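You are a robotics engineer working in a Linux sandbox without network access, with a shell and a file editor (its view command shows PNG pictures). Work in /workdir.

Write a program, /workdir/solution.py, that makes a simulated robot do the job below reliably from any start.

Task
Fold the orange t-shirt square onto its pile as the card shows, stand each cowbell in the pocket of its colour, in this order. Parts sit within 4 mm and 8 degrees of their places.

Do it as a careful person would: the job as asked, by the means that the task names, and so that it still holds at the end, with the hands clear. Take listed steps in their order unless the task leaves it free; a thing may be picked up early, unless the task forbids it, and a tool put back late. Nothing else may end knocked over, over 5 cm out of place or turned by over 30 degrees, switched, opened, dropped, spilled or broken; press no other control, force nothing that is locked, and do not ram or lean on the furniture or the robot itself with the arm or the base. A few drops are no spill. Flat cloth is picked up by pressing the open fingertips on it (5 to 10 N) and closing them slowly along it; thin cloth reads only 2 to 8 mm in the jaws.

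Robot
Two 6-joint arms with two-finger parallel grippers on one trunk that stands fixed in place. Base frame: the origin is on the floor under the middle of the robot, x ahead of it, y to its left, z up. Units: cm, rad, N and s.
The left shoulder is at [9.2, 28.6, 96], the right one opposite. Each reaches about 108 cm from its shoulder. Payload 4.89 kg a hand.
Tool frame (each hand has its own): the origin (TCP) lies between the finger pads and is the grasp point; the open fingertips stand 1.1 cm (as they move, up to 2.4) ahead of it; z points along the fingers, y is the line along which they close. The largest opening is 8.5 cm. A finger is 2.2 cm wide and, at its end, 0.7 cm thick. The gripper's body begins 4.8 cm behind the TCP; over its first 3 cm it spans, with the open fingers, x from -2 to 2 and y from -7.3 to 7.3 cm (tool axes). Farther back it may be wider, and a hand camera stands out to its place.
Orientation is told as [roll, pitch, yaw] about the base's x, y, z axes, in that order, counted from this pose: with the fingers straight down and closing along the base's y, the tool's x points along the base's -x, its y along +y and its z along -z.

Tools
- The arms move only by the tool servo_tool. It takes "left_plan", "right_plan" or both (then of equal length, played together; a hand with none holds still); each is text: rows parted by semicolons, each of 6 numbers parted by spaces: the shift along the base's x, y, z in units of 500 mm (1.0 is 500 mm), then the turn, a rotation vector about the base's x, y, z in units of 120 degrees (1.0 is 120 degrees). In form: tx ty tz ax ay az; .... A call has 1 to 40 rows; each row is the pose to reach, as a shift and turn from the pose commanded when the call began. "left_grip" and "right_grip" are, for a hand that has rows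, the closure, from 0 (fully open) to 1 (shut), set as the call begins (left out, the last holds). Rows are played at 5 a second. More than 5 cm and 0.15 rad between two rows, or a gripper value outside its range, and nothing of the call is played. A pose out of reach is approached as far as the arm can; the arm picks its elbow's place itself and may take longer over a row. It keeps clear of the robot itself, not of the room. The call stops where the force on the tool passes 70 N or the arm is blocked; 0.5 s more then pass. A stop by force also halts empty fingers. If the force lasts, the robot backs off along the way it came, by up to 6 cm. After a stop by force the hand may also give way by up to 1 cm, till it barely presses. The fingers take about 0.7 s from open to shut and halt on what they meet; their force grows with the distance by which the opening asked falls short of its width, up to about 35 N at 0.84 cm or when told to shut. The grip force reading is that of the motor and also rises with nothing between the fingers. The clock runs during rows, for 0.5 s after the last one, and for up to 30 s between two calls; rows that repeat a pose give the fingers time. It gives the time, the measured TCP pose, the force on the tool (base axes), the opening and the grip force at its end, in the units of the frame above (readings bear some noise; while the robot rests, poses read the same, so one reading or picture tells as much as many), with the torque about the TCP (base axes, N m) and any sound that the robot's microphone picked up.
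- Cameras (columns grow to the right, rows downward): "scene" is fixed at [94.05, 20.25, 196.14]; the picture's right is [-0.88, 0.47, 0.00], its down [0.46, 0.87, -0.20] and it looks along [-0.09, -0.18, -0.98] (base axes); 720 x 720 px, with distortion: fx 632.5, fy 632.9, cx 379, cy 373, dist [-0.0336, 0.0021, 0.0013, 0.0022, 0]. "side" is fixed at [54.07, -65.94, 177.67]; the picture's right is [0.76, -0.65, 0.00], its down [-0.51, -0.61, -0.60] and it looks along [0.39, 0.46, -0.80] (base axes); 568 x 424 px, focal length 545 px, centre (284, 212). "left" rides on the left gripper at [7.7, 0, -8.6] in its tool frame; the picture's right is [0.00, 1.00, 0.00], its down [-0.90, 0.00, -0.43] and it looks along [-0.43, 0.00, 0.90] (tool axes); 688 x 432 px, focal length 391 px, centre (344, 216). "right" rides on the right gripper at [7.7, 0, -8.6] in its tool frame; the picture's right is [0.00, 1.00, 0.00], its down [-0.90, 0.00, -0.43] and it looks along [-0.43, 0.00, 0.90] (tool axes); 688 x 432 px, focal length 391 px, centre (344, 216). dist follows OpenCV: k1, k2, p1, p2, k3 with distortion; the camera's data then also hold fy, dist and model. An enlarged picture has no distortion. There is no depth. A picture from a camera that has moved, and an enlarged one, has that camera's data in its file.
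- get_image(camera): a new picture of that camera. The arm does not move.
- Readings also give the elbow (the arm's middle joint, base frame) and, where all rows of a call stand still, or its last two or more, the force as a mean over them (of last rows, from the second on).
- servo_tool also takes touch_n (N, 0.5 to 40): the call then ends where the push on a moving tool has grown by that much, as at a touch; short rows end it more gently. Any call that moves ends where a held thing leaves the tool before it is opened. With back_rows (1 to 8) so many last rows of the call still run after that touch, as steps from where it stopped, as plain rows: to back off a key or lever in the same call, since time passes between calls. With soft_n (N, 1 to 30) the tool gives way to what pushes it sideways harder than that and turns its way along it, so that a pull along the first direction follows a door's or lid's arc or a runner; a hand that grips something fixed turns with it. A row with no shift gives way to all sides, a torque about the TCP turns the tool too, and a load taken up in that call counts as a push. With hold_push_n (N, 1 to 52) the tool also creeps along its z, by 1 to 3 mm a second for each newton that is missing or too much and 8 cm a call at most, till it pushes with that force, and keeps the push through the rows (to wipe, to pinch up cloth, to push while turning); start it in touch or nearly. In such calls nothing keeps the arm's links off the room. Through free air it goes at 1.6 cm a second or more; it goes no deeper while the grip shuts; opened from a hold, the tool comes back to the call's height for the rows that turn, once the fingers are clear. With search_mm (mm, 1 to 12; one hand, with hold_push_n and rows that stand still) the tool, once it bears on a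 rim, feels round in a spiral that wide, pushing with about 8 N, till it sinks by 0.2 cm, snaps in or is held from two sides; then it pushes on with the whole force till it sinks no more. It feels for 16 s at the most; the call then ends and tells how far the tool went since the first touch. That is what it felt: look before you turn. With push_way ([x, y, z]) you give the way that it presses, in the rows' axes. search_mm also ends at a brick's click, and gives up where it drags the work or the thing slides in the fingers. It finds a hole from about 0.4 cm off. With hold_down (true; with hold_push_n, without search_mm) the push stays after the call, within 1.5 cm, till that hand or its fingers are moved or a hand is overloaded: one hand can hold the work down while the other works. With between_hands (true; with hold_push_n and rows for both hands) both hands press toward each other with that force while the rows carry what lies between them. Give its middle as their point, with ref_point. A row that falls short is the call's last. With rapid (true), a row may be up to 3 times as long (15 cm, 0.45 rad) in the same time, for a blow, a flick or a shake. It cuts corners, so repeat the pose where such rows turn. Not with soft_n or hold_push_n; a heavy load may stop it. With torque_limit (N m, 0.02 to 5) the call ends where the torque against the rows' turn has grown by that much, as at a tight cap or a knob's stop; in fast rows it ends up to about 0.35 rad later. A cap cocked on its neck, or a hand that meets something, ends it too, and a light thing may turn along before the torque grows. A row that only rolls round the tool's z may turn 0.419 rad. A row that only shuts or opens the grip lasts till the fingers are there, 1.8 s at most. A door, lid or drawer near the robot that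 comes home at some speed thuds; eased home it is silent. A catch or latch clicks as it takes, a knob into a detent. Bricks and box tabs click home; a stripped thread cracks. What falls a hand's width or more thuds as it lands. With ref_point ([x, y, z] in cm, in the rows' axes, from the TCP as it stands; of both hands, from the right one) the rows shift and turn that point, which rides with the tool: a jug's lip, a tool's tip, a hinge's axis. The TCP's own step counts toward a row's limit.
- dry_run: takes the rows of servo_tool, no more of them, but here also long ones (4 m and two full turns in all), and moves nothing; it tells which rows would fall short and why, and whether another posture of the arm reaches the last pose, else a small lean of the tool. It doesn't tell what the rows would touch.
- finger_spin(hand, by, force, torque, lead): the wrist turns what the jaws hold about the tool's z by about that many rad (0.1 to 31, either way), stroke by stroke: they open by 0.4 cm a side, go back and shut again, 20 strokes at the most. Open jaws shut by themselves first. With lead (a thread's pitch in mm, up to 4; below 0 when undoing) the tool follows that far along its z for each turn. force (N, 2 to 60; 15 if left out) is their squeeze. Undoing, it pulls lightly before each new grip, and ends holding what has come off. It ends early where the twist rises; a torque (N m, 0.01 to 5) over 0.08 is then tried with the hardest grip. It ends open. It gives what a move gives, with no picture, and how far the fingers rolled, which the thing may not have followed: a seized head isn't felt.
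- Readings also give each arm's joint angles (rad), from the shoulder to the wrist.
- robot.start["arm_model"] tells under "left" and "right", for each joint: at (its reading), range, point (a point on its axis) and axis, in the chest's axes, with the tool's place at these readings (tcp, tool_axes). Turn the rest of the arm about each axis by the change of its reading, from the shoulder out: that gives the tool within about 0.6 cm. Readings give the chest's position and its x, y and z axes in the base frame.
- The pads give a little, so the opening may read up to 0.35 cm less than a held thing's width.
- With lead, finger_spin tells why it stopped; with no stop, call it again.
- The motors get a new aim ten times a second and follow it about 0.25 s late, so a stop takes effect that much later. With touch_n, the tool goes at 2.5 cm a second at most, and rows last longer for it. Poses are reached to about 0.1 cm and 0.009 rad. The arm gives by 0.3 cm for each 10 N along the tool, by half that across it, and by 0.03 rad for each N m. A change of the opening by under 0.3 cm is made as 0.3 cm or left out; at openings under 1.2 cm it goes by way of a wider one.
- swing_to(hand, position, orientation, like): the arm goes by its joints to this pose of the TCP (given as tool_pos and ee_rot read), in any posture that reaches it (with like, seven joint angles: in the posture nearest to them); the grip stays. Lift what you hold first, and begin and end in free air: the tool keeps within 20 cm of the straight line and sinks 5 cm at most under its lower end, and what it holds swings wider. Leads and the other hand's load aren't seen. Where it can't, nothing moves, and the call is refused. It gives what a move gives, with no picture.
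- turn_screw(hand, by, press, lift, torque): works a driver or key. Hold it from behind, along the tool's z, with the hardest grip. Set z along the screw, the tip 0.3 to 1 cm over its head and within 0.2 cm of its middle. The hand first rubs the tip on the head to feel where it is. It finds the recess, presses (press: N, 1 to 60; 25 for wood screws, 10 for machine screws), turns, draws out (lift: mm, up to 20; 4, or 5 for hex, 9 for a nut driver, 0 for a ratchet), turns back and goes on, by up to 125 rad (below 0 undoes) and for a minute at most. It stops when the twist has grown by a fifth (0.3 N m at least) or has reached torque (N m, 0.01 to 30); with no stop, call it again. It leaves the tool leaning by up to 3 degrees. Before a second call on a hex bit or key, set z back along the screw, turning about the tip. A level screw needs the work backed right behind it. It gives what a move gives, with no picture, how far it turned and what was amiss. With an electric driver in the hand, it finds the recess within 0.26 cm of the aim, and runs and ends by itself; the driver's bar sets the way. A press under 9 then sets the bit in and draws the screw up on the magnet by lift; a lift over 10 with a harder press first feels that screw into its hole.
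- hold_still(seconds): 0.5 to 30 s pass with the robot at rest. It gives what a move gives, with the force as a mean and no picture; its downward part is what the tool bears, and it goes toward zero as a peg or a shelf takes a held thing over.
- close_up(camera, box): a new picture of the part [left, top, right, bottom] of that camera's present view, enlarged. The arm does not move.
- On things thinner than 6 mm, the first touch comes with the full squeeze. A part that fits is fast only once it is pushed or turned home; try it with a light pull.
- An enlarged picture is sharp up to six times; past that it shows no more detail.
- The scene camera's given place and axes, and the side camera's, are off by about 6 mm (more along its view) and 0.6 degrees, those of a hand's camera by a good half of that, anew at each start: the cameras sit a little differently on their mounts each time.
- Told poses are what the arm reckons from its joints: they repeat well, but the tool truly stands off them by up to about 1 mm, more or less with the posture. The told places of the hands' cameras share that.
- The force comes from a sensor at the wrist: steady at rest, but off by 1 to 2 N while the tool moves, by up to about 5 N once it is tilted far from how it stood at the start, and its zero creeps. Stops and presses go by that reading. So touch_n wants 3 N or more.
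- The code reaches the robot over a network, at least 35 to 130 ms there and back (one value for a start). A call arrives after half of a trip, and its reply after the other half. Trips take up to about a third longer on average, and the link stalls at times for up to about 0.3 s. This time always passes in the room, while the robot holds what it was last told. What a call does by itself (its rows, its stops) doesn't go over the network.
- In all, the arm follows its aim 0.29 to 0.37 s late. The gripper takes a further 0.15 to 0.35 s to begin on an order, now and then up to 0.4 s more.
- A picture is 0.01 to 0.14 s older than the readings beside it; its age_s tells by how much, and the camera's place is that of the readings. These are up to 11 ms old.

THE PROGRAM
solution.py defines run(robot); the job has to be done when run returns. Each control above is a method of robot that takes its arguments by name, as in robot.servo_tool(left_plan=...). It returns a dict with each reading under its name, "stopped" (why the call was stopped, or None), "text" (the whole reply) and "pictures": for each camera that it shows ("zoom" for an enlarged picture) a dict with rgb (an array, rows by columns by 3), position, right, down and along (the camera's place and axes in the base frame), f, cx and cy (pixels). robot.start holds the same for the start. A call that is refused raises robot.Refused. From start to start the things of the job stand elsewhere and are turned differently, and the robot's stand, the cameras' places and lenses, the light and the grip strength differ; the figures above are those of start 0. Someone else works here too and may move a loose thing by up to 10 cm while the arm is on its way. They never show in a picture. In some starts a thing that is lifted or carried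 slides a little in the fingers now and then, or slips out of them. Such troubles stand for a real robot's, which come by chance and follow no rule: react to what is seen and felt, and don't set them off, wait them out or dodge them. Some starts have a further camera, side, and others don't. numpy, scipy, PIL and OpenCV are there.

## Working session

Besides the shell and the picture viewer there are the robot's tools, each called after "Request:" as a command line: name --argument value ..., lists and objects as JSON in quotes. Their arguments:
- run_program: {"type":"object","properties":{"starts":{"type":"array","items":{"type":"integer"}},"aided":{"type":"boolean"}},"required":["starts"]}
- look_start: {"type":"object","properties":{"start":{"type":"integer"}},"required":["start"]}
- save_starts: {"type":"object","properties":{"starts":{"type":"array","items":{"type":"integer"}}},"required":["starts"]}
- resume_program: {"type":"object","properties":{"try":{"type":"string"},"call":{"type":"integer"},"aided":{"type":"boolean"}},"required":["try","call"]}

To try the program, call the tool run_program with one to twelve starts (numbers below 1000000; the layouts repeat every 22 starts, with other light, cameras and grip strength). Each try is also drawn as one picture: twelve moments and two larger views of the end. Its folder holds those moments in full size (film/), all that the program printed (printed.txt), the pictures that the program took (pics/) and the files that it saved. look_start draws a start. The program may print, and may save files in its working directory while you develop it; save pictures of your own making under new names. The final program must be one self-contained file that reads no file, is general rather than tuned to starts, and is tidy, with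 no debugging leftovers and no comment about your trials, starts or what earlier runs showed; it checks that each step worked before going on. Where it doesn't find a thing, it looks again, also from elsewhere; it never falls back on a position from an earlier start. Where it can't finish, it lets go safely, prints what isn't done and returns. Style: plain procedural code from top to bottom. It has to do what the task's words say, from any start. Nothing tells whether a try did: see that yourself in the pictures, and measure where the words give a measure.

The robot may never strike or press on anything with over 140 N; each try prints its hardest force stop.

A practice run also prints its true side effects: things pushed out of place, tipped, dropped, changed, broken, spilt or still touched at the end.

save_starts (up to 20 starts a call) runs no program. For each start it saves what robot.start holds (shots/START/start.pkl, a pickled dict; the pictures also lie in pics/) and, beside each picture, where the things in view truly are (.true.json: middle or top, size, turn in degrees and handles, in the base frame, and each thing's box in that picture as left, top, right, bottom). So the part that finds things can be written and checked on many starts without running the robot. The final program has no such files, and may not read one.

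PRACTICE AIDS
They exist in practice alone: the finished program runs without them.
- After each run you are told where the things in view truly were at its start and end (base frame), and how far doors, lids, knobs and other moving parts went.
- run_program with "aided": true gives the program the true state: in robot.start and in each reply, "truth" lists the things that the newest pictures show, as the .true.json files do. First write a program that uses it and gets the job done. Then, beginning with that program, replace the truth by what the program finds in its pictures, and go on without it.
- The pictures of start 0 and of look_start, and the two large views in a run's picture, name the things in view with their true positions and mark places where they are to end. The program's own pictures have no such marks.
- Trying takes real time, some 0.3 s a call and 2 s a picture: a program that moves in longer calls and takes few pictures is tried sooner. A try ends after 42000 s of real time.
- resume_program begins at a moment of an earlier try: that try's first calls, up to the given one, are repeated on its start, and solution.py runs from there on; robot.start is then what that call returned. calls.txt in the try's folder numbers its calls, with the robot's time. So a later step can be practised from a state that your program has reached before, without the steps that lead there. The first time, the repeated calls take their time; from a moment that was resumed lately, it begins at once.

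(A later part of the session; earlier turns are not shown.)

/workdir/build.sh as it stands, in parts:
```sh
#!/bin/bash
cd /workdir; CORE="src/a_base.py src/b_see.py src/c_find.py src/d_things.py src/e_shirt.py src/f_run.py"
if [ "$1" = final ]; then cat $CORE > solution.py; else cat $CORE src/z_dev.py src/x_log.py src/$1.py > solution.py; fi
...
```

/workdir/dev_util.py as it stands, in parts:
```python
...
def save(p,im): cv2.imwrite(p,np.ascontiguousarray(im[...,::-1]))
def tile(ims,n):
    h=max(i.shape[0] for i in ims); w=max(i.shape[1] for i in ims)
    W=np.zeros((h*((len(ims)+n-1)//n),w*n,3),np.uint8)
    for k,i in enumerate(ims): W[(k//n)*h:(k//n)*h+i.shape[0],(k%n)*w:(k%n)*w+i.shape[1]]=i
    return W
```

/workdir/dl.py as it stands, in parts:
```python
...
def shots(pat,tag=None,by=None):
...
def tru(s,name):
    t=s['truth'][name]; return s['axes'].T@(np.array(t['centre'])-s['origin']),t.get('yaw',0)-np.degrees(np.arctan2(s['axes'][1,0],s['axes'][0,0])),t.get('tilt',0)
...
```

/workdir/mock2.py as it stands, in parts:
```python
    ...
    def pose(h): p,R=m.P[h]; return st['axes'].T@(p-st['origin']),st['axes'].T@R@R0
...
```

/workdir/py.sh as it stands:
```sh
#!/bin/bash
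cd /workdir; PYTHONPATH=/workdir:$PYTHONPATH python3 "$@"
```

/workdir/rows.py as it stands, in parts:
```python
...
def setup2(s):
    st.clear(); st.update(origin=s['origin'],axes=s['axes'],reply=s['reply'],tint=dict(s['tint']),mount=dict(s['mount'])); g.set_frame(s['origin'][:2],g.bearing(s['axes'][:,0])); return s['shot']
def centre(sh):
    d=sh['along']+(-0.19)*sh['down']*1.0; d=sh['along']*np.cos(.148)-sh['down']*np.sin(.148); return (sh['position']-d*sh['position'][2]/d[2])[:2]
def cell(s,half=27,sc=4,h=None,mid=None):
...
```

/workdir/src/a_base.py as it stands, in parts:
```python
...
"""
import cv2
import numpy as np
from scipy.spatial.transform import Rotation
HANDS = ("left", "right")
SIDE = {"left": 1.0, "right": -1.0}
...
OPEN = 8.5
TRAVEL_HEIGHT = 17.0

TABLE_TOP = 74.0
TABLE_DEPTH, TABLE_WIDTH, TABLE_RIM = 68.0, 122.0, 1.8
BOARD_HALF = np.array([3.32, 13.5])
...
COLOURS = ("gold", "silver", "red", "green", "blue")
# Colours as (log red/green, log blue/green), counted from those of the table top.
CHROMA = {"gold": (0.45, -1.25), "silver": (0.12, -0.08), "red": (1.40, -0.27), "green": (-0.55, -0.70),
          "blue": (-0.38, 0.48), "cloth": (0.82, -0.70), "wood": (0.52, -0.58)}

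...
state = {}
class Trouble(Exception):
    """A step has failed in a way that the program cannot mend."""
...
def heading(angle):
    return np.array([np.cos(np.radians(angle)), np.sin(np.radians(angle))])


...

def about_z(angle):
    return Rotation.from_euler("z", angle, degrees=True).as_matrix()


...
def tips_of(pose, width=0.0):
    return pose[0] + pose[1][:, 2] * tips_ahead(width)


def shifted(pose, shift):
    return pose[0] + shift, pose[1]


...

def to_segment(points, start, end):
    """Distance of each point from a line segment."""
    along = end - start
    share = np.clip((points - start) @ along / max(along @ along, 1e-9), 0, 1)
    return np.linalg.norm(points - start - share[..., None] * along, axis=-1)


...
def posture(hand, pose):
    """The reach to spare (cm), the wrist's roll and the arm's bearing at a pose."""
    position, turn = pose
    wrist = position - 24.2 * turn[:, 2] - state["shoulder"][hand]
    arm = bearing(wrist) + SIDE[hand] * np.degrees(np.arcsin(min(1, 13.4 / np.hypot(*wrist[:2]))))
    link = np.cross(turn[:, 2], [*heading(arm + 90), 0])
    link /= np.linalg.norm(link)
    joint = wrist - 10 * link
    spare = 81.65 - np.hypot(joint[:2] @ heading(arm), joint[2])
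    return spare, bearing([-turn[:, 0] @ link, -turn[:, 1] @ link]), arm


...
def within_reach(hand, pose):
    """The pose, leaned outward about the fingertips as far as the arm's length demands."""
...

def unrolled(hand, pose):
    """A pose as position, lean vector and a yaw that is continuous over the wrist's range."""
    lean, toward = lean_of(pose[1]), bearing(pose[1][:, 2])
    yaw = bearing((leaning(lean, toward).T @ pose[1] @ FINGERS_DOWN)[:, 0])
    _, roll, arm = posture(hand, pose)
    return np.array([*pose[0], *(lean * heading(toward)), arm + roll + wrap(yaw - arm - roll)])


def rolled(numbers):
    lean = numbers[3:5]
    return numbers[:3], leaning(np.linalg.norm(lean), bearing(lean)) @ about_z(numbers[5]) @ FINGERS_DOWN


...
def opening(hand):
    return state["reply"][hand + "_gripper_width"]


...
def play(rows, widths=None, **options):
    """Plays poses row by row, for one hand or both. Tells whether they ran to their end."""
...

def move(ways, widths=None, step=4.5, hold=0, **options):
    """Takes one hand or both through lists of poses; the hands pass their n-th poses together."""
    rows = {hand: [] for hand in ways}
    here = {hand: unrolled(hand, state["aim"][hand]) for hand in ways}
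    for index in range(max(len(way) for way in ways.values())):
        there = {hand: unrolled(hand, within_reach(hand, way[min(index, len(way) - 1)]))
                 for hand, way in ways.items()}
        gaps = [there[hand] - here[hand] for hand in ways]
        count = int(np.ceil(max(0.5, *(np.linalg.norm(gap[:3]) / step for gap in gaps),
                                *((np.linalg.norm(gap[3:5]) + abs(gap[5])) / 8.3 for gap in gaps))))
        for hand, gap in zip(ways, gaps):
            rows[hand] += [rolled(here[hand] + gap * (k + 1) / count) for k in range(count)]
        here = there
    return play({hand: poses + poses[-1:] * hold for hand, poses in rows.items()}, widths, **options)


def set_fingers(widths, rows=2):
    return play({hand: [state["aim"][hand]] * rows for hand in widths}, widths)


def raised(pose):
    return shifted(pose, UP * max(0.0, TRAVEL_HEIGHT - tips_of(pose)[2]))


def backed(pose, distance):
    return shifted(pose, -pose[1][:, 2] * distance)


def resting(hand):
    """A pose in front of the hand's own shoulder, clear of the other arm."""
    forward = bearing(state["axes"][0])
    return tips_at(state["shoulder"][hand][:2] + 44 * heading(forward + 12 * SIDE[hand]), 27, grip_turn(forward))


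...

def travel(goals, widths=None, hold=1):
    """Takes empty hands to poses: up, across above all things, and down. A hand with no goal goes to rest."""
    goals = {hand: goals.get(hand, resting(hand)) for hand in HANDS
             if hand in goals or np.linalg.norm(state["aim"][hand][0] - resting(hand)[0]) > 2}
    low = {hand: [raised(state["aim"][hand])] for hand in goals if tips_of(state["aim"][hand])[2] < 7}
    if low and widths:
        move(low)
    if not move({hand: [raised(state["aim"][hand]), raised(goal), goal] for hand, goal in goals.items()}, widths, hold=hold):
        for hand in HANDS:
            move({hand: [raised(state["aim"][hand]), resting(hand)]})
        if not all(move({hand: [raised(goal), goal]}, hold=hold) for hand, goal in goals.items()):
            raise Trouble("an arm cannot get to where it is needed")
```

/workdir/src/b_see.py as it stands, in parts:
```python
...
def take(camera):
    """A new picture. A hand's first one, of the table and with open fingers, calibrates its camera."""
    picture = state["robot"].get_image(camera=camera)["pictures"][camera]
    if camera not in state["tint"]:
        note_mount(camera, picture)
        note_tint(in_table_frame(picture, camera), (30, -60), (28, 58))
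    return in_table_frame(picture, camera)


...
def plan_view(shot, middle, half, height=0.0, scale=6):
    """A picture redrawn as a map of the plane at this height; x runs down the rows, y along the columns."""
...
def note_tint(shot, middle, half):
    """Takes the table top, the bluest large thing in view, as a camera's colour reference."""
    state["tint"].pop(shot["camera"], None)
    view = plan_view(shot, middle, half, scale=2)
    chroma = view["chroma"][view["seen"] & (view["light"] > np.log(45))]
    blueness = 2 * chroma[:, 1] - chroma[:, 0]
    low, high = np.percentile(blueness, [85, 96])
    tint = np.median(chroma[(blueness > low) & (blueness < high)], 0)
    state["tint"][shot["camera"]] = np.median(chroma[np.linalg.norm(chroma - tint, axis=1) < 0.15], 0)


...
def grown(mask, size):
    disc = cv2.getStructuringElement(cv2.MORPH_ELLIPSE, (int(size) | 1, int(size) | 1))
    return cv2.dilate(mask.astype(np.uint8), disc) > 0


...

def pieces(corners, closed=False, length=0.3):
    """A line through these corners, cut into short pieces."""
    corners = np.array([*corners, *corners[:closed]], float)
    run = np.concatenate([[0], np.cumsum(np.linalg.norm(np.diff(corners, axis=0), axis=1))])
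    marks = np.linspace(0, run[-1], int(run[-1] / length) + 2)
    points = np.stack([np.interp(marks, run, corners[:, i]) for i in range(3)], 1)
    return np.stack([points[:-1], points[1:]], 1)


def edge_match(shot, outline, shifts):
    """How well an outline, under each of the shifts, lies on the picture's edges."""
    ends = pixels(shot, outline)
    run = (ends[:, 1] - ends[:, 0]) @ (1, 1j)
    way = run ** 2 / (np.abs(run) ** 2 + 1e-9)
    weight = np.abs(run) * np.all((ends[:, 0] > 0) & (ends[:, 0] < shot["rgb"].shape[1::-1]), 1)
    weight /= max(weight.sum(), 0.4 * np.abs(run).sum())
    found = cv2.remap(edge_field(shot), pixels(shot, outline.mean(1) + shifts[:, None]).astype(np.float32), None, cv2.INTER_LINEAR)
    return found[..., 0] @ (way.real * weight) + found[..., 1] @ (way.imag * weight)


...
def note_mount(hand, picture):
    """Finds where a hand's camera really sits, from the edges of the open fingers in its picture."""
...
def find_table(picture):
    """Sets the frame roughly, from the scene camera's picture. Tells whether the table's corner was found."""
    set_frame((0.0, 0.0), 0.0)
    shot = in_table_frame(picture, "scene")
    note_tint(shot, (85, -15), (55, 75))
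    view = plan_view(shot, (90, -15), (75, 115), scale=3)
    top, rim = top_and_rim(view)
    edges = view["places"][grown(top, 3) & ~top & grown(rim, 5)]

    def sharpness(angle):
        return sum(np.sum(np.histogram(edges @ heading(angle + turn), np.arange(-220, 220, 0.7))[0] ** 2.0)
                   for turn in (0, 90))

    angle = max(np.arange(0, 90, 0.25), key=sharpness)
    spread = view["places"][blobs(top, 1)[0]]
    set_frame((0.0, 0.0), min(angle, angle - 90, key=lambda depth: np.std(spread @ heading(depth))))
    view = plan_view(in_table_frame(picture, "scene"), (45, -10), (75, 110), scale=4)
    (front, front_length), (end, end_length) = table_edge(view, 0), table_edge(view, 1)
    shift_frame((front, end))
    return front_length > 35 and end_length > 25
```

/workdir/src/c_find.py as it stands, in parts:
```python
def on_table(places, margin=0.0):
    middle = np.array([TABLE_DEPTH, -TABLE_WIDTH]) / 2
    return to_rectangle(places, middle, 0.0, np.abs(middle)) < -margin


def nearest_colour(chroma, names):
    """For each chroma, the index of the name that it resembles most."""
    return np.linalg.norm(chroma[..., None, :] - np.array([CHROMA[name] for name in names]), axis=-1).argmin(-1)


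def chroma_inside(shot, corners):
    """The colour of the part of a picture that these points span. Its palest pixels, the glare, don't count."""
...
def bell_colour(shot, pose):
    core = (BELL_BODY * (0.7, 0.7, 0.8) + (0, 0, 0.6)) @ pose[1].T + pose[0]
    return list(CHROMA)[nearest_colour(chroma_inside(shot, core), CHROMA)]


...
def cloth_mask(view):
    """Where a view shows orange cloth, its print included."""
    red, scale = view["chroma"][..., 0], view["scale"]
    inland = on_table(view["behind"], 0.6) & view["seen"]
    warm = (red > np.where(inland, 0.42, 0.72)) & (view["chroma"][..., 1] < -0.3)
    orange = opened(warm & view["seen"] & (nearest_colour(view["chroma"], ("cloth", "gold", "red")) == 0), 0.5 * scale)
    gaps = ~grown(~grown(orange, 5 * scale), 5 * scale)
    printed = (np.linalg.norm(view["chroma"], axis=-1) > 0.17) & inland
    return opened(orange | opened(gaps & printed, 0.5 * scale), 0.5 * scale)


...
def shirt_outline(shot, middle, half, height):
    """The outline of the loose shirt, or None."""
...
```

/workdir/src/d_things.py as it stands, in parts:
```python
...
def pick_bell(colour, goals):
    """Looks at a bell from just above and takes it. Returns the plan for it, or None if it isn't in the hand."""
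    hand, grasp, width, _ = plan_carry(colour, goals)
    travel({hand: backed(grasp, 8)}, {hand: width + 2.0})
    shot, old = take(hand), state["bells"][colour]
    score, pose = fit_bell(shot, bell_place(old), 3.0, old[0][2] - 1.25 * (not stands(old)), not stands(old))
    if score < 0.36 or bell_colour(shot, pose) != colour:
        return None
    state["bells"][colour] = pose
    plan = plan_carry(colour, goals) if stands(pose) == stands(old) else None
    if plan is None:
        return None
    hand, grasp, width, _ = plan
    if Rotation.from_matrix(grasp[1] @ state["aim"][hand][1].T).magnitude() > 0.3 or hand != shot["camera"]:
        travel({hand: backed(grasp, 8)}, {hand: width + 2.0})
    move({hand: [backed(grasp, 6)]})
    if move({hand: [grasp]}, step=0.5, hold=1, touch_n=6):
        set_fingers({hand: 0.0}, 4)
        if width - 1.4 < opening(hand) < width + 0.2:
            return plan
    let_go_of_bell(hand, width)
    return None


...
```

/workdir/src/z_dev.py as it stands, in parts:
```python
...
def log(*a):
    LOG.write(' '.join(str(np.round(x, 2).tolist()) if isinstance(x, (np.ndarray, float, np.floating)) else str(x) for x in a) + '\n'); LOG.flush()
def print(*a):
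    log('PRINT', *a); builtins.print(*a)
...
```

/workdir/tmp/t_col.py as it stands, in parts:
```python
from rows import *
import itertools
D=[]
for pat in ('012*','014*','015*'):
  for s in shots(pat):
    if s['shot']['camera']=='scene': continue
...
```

```bash
cd /workdir && mkdir -p old && cp -r src old/src_015 && python3 - <<'E'
import re
p='src/a_base.py'; s=open(p).read()
s=s.replace('import cv2\n','import itertools\n\nimport cv2\n')
s=s.replace('TRAVEL_HEIGHT = 17.0\n','''TRAVEL_HEIGHT = 17.0
# Balls that cover the gripper's body, its fingers and the camera: x, y, z in the tool's frame, and radius.
GRIPPER_BALLS = np.array([(0, 4.7, -5.5, 2.6), (0, -4.7, -5.5, 2.6), (0, 3, 0, 1.8), (0, -3, 0, 1.8), (7.7, 0, -9.5, 2.8)])
''')
s=s.replace('68.0, 122.0, 1.8','68.0, 123.0, 1.8')
s=s.replace('''CHROMA = {"gold": (0.45, -1.25), "silver": (0.12, -0.08), "red": (1.40, -0.27), "green": (-0.55, -0.70),
          "blue": (-0.38, 0.48), "cloth": (0.82, -0.70), "wood": (0.52, -0.58)}''','''CHROMA = {"gold": (0.45, -1.25), "silver": (0.16, -0.12), "red": (1.40, -0.27), "green": (-0.55, -0.70),
          "blue": (-0.38, 0.48), "cloth": (0.82, -0.70), "wood": (0.52, -0.58)}''')
s=s.replace('''def about_z(angle):
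    return Rotation.from_euler("z", angle, degrees=True).as_matrix()
''','''def unit(vector):
    return vector / max(np.linalg.norm(vector), 1e-9)


def about_z(angle):
    cos, sin = heading(angle)
    return np.array([[cos, -sin, 0.0], [sin, cos, 0.0], [0.0, 0.0, 1.0]])
''')
s=s.replace('''def to_segment(points''','''def angle_between(pose, other):
    return np.degrees(Rotation.from_matrix(pose[1] @ other[1].T).magnitude())


def pieces(corners, closed=False, length=0.3):
    """A line through these corners, cut into short pieces."""
    corners = np.array([*corners, *corners[:closed]], float)
    run = np.concatenate([[0], np.cumsum(np.linalg.norm(np.diff(corners, axis=0), axis=1))])
    marks = np.linspace(0, run[-1], int(run[-1] / length) + 2)
    points = np.stack([np.interp(marks, run, corners[:, i]) for i in range(3)], 1)
    return np.stack([points[:-1], points[1:]], 1)


def to_segment(points''')
s=s.replace('''    link = np.cross(turn[:, 2], [*heading(arm + 90), 0])
    link /= np.linalg.norm(link)
''','''    link = unit(np.cross(turn[:, 2], [*heading(arm + 90), 0]))
''')
s=s.replace('''def unrolled(hand, pose):''','''def arm_balls(hand, pose):
    """Balls that cover an arm from the elbow to the fingertips."""
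    position, turn = pose
    shoulder, left = state["shoulder"][hand], np.array([*heading(posture(hand, pose)[2] + 90), 0])
    wrist = position - 24.2 * turn[:, 2]
    joint = wrist - 10 * unit(np.cross(turn[:, 2], left))
    chord = joint + 12.7 * SIDE[hand] * left - shoulder
    elbow = shoulder + chord / 2 + unit(np.cross(chord, left)) * np.sqrt(max(0, 40.85 ** 2 - chord @ chord / 4))
    links = pieces([elbow, shoulder + chord, joint, wrist, position - 8 * turn[:, 2]], length=2.0)[:, 1]
    return np.vstack([[(*elbow - inward * SIDE[hand] * left, 6.0) for inward in (0, 7, 14)], np.insert(links, 3, 4.5, 1),
                      np.column_stack([position + GRIPPER_BALLS[:, :3] @ turn.T, GRIPPER_BALLS[:, 3]])])


def arms_apart(poses):
    """The gap between the two arms when the hands have these poses."""
    left, right = (arm_balls(hand, poses[hand]) for hand in HANDS)
    return (np.linalg.norm(left[:, None, :3] - right[:, :3], axis=-1) - left[:, 3:] - right[:, 3]).min()


def unrolled(hand, pose):''')
a=s.index('def move(ways'); b=s.index('def set_fingers')
s=s[:a]+'''def rows_through(stations, step):
    """Rows from the commanded poses through stations; each station holds a pose for each moving hand."""
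    rows = {hand: [] for hand in stations[0]}
    here = {hand: unrolled(hand, state["aim"][hand]) for hand in rows}
    for station in stations:
        there = {hand: unrolled(hand, within_reach(hand, station[hand])) for hand in rows}
        gaps = [there[hand] - here[hand] for hand in rows]
        count = int(np.ceil(max(0.5, *(np.linalg.norm(gap[:3]) / step for gap in gaps),
                                *((np.linalg.norm(gap[3:5]) + abs(gap[5])) / 8.3 for gap in gaps))))
        for hand, gap in zip(rows, gaps):
            rows[hand] += [rolled(here[hand] + gap * (k + 1) / count) for k in range(count)]
        here = there
    return rows


def move_through(stations, widths=None, step=4.5, hold=0, **options):
    """Takes one hand or both through stations, and holds the last one for so many rows."""
    return play({hand: poses + poses[-1:] * hold for hand, poses in rows_through(stations, step).items()}, widths, **options)


def move(hand, poses, **options):
    return move_through([{hand: pose} for pose in poses], **options)


'''+s[b:]
a=s.index('def travel(')
s=s[:a]+'''def safe_route(start, end):
    """The stations between two pairs of poses that keep the arms apart: none, by turns, or drawn back toward rest."""
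    def drawn_back(poses):
        return {hand: shifted(pose, 16 * unit(resting(hand)[0] - pose[0])) for hand, pose in poses.items()}

    def least_gap(route):
        rows = rows_through([start, *route, end], 3.0)
        return min(arms_apart(dict(zip(rows, pair))) for pair in zip(*rows.values()))

    rest = {hand: resting(hand) for hand in HANDS}
    routes = ([], [drawn_back(start)], [drawn_back(end)], *([dict(start, **{hand: end[hand]})] for hand in HANDS),
              [drawn_back(start), drawn_back(end)], *([dict(start, **{hand: rest[hand]}), dict(end, **{hand: rest[hand]})] for hand in HANDS), [rest])
    enough = min(5.0, arms_apart(state["aim"]) - 0.5, arms_apart(end) - 0.5)
    for route in routes:
        if least_gap(route) > enough:
            return route
    return max(routes, key=least_gap)


def travel(goals, widths=None, hold=1):
    """Takes empty hands to poses: up, across above all things, and down. A hand with no goal goes to rest."""
    goals = {hand: goals.get(hand, resting(hand)) for hand in HANDS}
    end = {hand: within_reach(hand, raised(pose)) for hand, pose in goals.items()}
    for detour in ([], [{hand: resting(hand) for hand in HANDS}]):
        start = {hand: raised(pose) for hand, pose in state["aim"].items()}
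        if widths and min(tips_of(pose)[2] for pose in state["aim"].values()) < 7:
            move_through([start])
        if move_through([start, *(detour or safe_route(start, end)), end, goals], widths, hold=hold):
            return
    raise Trouble("an arm cannot get to where it is needed")
'''
open(p,'w').write(s)

p='src/b_see.py'; s=open(p).read()
a=s.index('def pieces('); b=s.index('def edge_match')
s=s[:a]+s[b:]
s=s.replace('''    if camera not in state["tint"]:
        note_mount(camera, picture)
        note_tint''','''    if camera not in state["mount"] and opening(camera) > OPEN - 0.2:
        note_mount(camera, picture)
    if camera not in state["tint"]:
        note_tint''').replace('''"""A new picture. A hand's first one, of the table and with open fingers, calibrates its camera."""''','''"""A new picture from a hand. Its first ones also calibrate that camera."""''')
s=s.replace('''    blueness = 2 * chroma[:, 1] - chroma[:, 0]
''','''    if len(chroma) < 100:
        raise Trouble("the table is not in view")
    blueness = 2 * chroma[:, 1] - chroma[:, 0]
''').replace('(blueness > low) & (blueness < high)','(blueness >= low) & (blueness <= high)')
s=s.replace('front_length > 35 and end_length > 25','front_length > 30 and end_length > 11')
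open(p,'w').write(s)

p='src/c_find.py'; s=open(p).read()
s=s.replace('''    return list(CHROMA)[nearest_colour(chroma_inside(shot, core), CHROMA)]''','''    names = (*COLOURS, "cloth")
    return names[nearest_colour(chroma_inside(shot, core), names)]''')
s=s.replace('''    red, scale = view["chroma"][..., 0], view["scale"]
    inland = on_table(view["behind"], 0.6) & view["seen"]
    warm = (red > np.where(inland, 0.42, 0.72)) & (view["chroma"][..., 1] < -0.3)
''','''    red, blue, scale = view["chroma"][..., 0], view["chroma"][..., 1], view["scale"]
    inland = on_table(view["behind"], TABLE_RIM + 0.7) & view["seen"]
    warm = (red > 0.42) & (blue < -0.3) & (inland | (red + blue / 3 > 0.4))
''')
open(p,'w').write(s)

p='src/d_things.py'; s=open(p).read()
s=re.sub(r'move\(\{hand: (\[.*?\]|poses\[:1\]|poses|way \+ \[.*?\])\}',r'move(hand, \1',s)
s=s.replace('''    travel({hand: backed(grasp, 8)}, {hand: width + 2.0})
    shot, old''','''    travel({hand: backed(grasp, 8)}, {hand: OPEN})
    shot, old''')
s=s.replace('if score < 0.36 or bell_colour(shot, pose) != colour:\n        return None\n    state','if score < 0.36 or bell_colour(shot, pose) in set(COLOURS) - {colour, "silver", "gold"}:\n        return None\n    state')
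s=s.replace('''    if Rotation.from_matrix(grasp[1] @ state["aim"][hand][1].T).magnitude() > 0.3 or hand != shot["camera"]:
        travel({hand: backed(grasp, 8)}, {hand: width + 2.0})
    move(hand, [backed(grasp, 6)])''','''    if angle_between(grasp, state["aim"][hand]) > 17 or hand != shot["camera"]:
        travel({hand: backed(grasp, 8)})
    move(hand, [backed(grasp, 6)], widths={hand: width + 2.0}, hold=2)''')
open(p,'w').write(s)
E
grep -n 'move(' src/d_things.py
```

```text
102:    move(hand, [backed(grasp, 6)], widths={hand: width + 2.0}, hold=2)
103:    if move(hand, [grasp], step=0.5, hold=1, touch_n=6):
113:    move(hand, [backed(state["aim"][hand], 5), raised(backed(state["aim"][hand], 5))], step=3)
125:    if move(hand, [shifted(pose, UP * 1.1)], step=0.5, touch_n=6):
126:        if move(hand, [shifted(pose, -UP * 0.7)], step=0.2, touch_n=4):
155:    done = move(hand, way + [shifted(there, UP * 2.2)], step=3, hold=1) and opening(hand) > 1.0
161:        move(hand, [shifted(state["aim"][hand], -UP * 12)], step=0.4, touch_n=4)
178:        move(hand, [shifted(pose, UP * 1.2)], step=1, hold=1)
182:        move(hand, [shifted(state["aim"][hand], UP * 0.7)])
257:    if move(hand, poses[:1], step=0.5, touch_n=6):
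260:            move(hand, poses, step=1.5, hold=1)
262:    move(hand, [backed(state["aim"][hand], 7)])
345:            state["seated"].remove(colour)
```

```bash
cd /workdir && python3 - <<'E'
p='src/d_things.py'; s=open(p).read()
s=s.replace('if score < 0.36 or bell_colour(shot, pose) in set(COLOURS) - {colour, "silver", "gold"}:','if score < 0.36:')
open(p,'w').write(s)
p='src/a_base.py'; s=open(p).read()
s=s.replace('"silver": (0.16, -0.12)','"silver": (0.20, -0.15)')
open(p,'w').write(s)
E
cat > tmp/t_mask.py <<'E'
from rows import *
cs=[]
for s in shots('015*'):
    if 'outline' not in s or s['args'] is None: continue
    if not any(w in s['by'] for w in ('fold_far','fold_in_half','put_on','spread')): continue
    if cs and s['start']==last[0] and s['by']==last[1] and 'put_on' not in s['by']: continue
    last=(s['start'],s['by'])
    sh=setup2(s); mid,half,h=s['args']
    st['pile']=(np.array([500,500.]),0,np.array([1,1.])); st['board']=(np.array([500,500.]),0)
    for n in('pile1',):
        if n in s['truth']: t=tru(s,n); st['pile']=(t[0][:2],t[1]+90,np.array([11.5,9.6]))
    t=tru(s,'prize board'); st['board']=(t[0][:2],t[1])
    s['outline']=g.shirt_outline(sh,mid,half,h)
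    cs.append(cell(s,26,4.5))
save('tmp/a.jpg',tile(cs,6))
E
./py.sh tmp/t_mask.py
```

```text
(no output)
```

View /workdir/tmp/a.jpg

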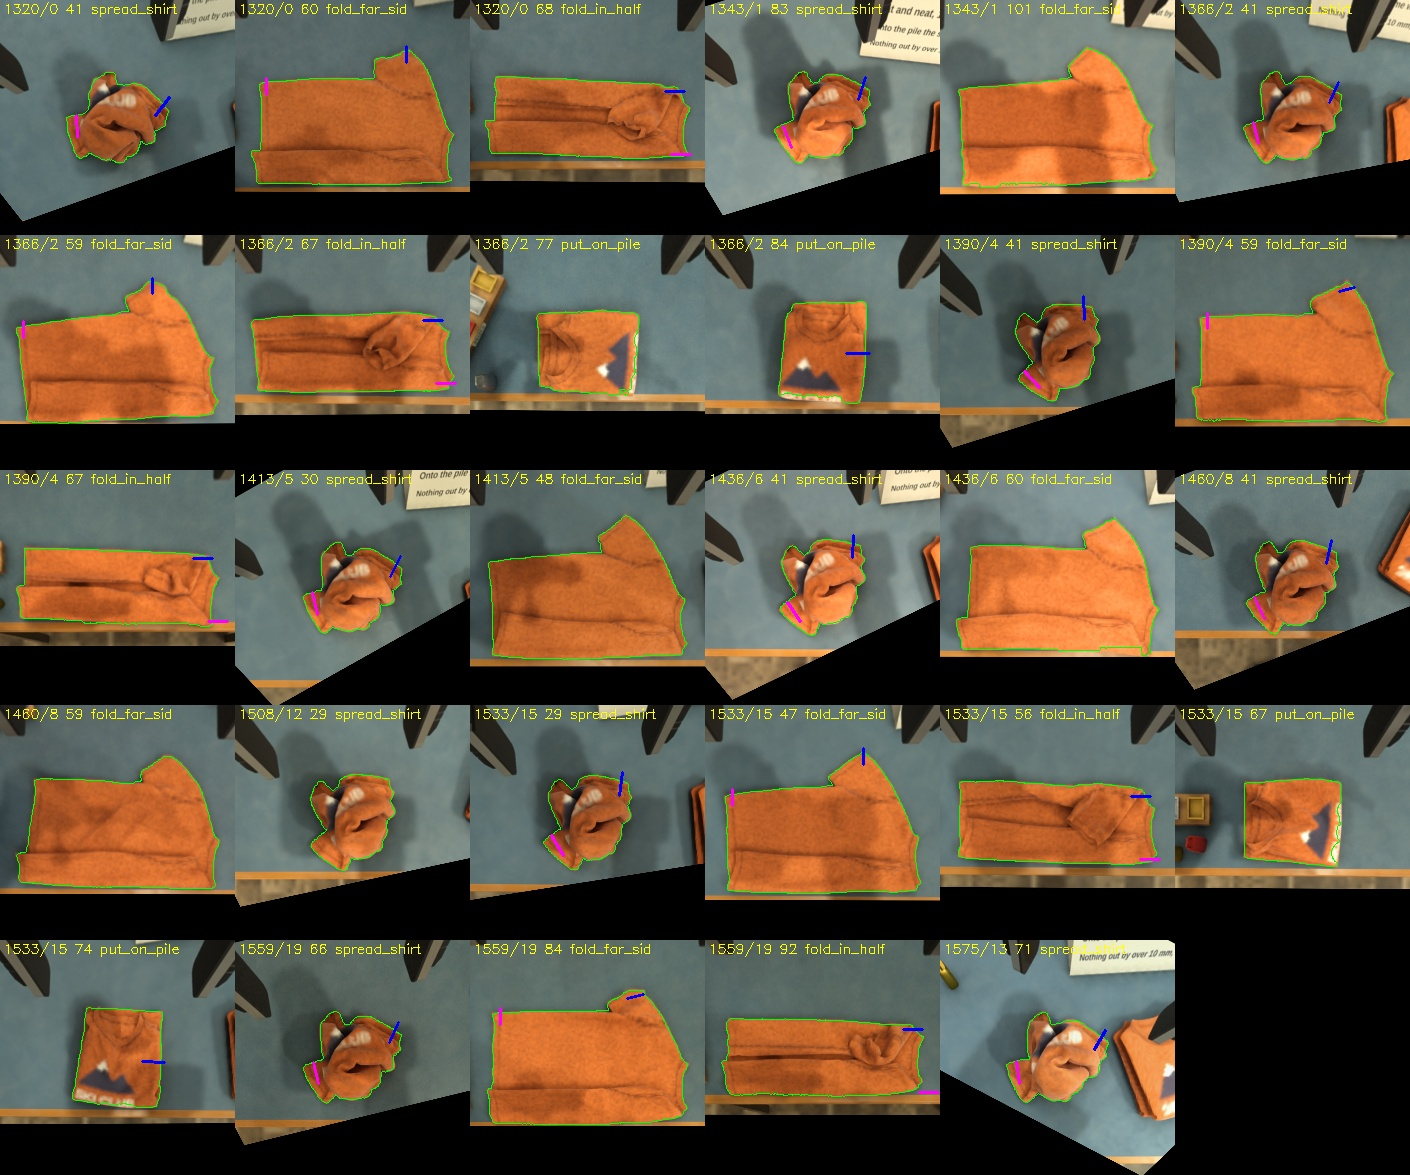

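```bash
cd /workdir && cat > tmp/t_let.py <<'E'
from rows import *
cs=[]
for s in shots('015*'):
    if not any(w in s['by'] for w in ('put_on',)): continue
    sh=setup2(s); o=s.get('outline'); mid=centre(sh)
    v=g.plan_view(sh,mid,18,1.0 if o is not None else 4.1,6)
    red,blue=v['chroma'][...,0],v['chroma'][...,1]
    m=g.cloth_mask(v); L=np.median(v['light'][m&(red>.6)])
    bl=np.log(v['rgb'][...,2]+3.); B=np.median(bl[m&(red>.6)])
    rim=(v['behind'][...,0]>.3)&(v['behind'][...,0]<1.5)&~g.grown(m,30)&v['seen']
    tab=g.on_table(v['behind'],3)&~g.grown(m,20)&v['seen']
    w=g.grown(m,30)&(v['light']>L+.35)
    f=lambda k:(np.round(np.percentile(v['light'][k]-L,[50,98]),2),np.round(np.median(v['chroma'][k],0),2))
    print(s['start'],s['n'],'rim',*f(rim),'table',*f(tab),'white',*f(w),w.sum()/36)
    im=v['rgb'].copy(); im[(v['light']>L+.3)&(red>.1)]=(0,255,0); cs.append(im[::-1,::-1])
save('tmp/a.jpg',tile(cs,4))
E
./py.sh tmp/t_let.py
```

```text
1366 75 rim [0.19 0.43] [ 0.14 -0.07] table [0.25 0.31] [ 0.01 -0.01] white [0.52 0.92] [ 0.45 -0.39] 64.61111111111111
1366 77 rim [0.08 0.38] [ 0.56 -0.73] table [0.06 0.13] [ 0. -0.] white [0.52 0.79] [ 0.38 -0.27] 24.583333333333332
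1366 84 rim [0.26 0.42] [ 0.53 -0.63] table [0.24 0.34] [0. 0.] white [0.54 0.91] [ 0.44 -0.32] 41.52777777777778
1366 92 rim [0.17 0.39] [ 0.23 -0.13] table [0.18 0.26] [ 0.01 -0.01] white [0.52 0.89] [ 0.43 -0.32] 46.94444444444444
1533 65 rim [0.23 0.33] [ 0.53 -0.59] table [0.23 0.29] [ 0.01 -0.01] white [0.66 0.97] [ 0.46 -0.34] 47.388888888888886
1533 67 rim [0.21 0.46] [ 0.56 -0.73] table [0.04 0.19] [-0.  0.] white [0.6  0.86] [ 0.36 -0.29] 42.27777777777778
1533 74 rim [0.11 0.34] [ 0.6  -0.82] table [0.25 0.31] [ 0. -0.] white [0.54 0.8 ] [ 0.43 -0.29] 35.25
1533 82 rim [0.16 0.33] [ 0.53 -0.6 ] table [0.18 0.23] [ 0.01 -0.01] white [0.62 0.88] [ 0.44 -0.3 ] 36.638888888888886
```

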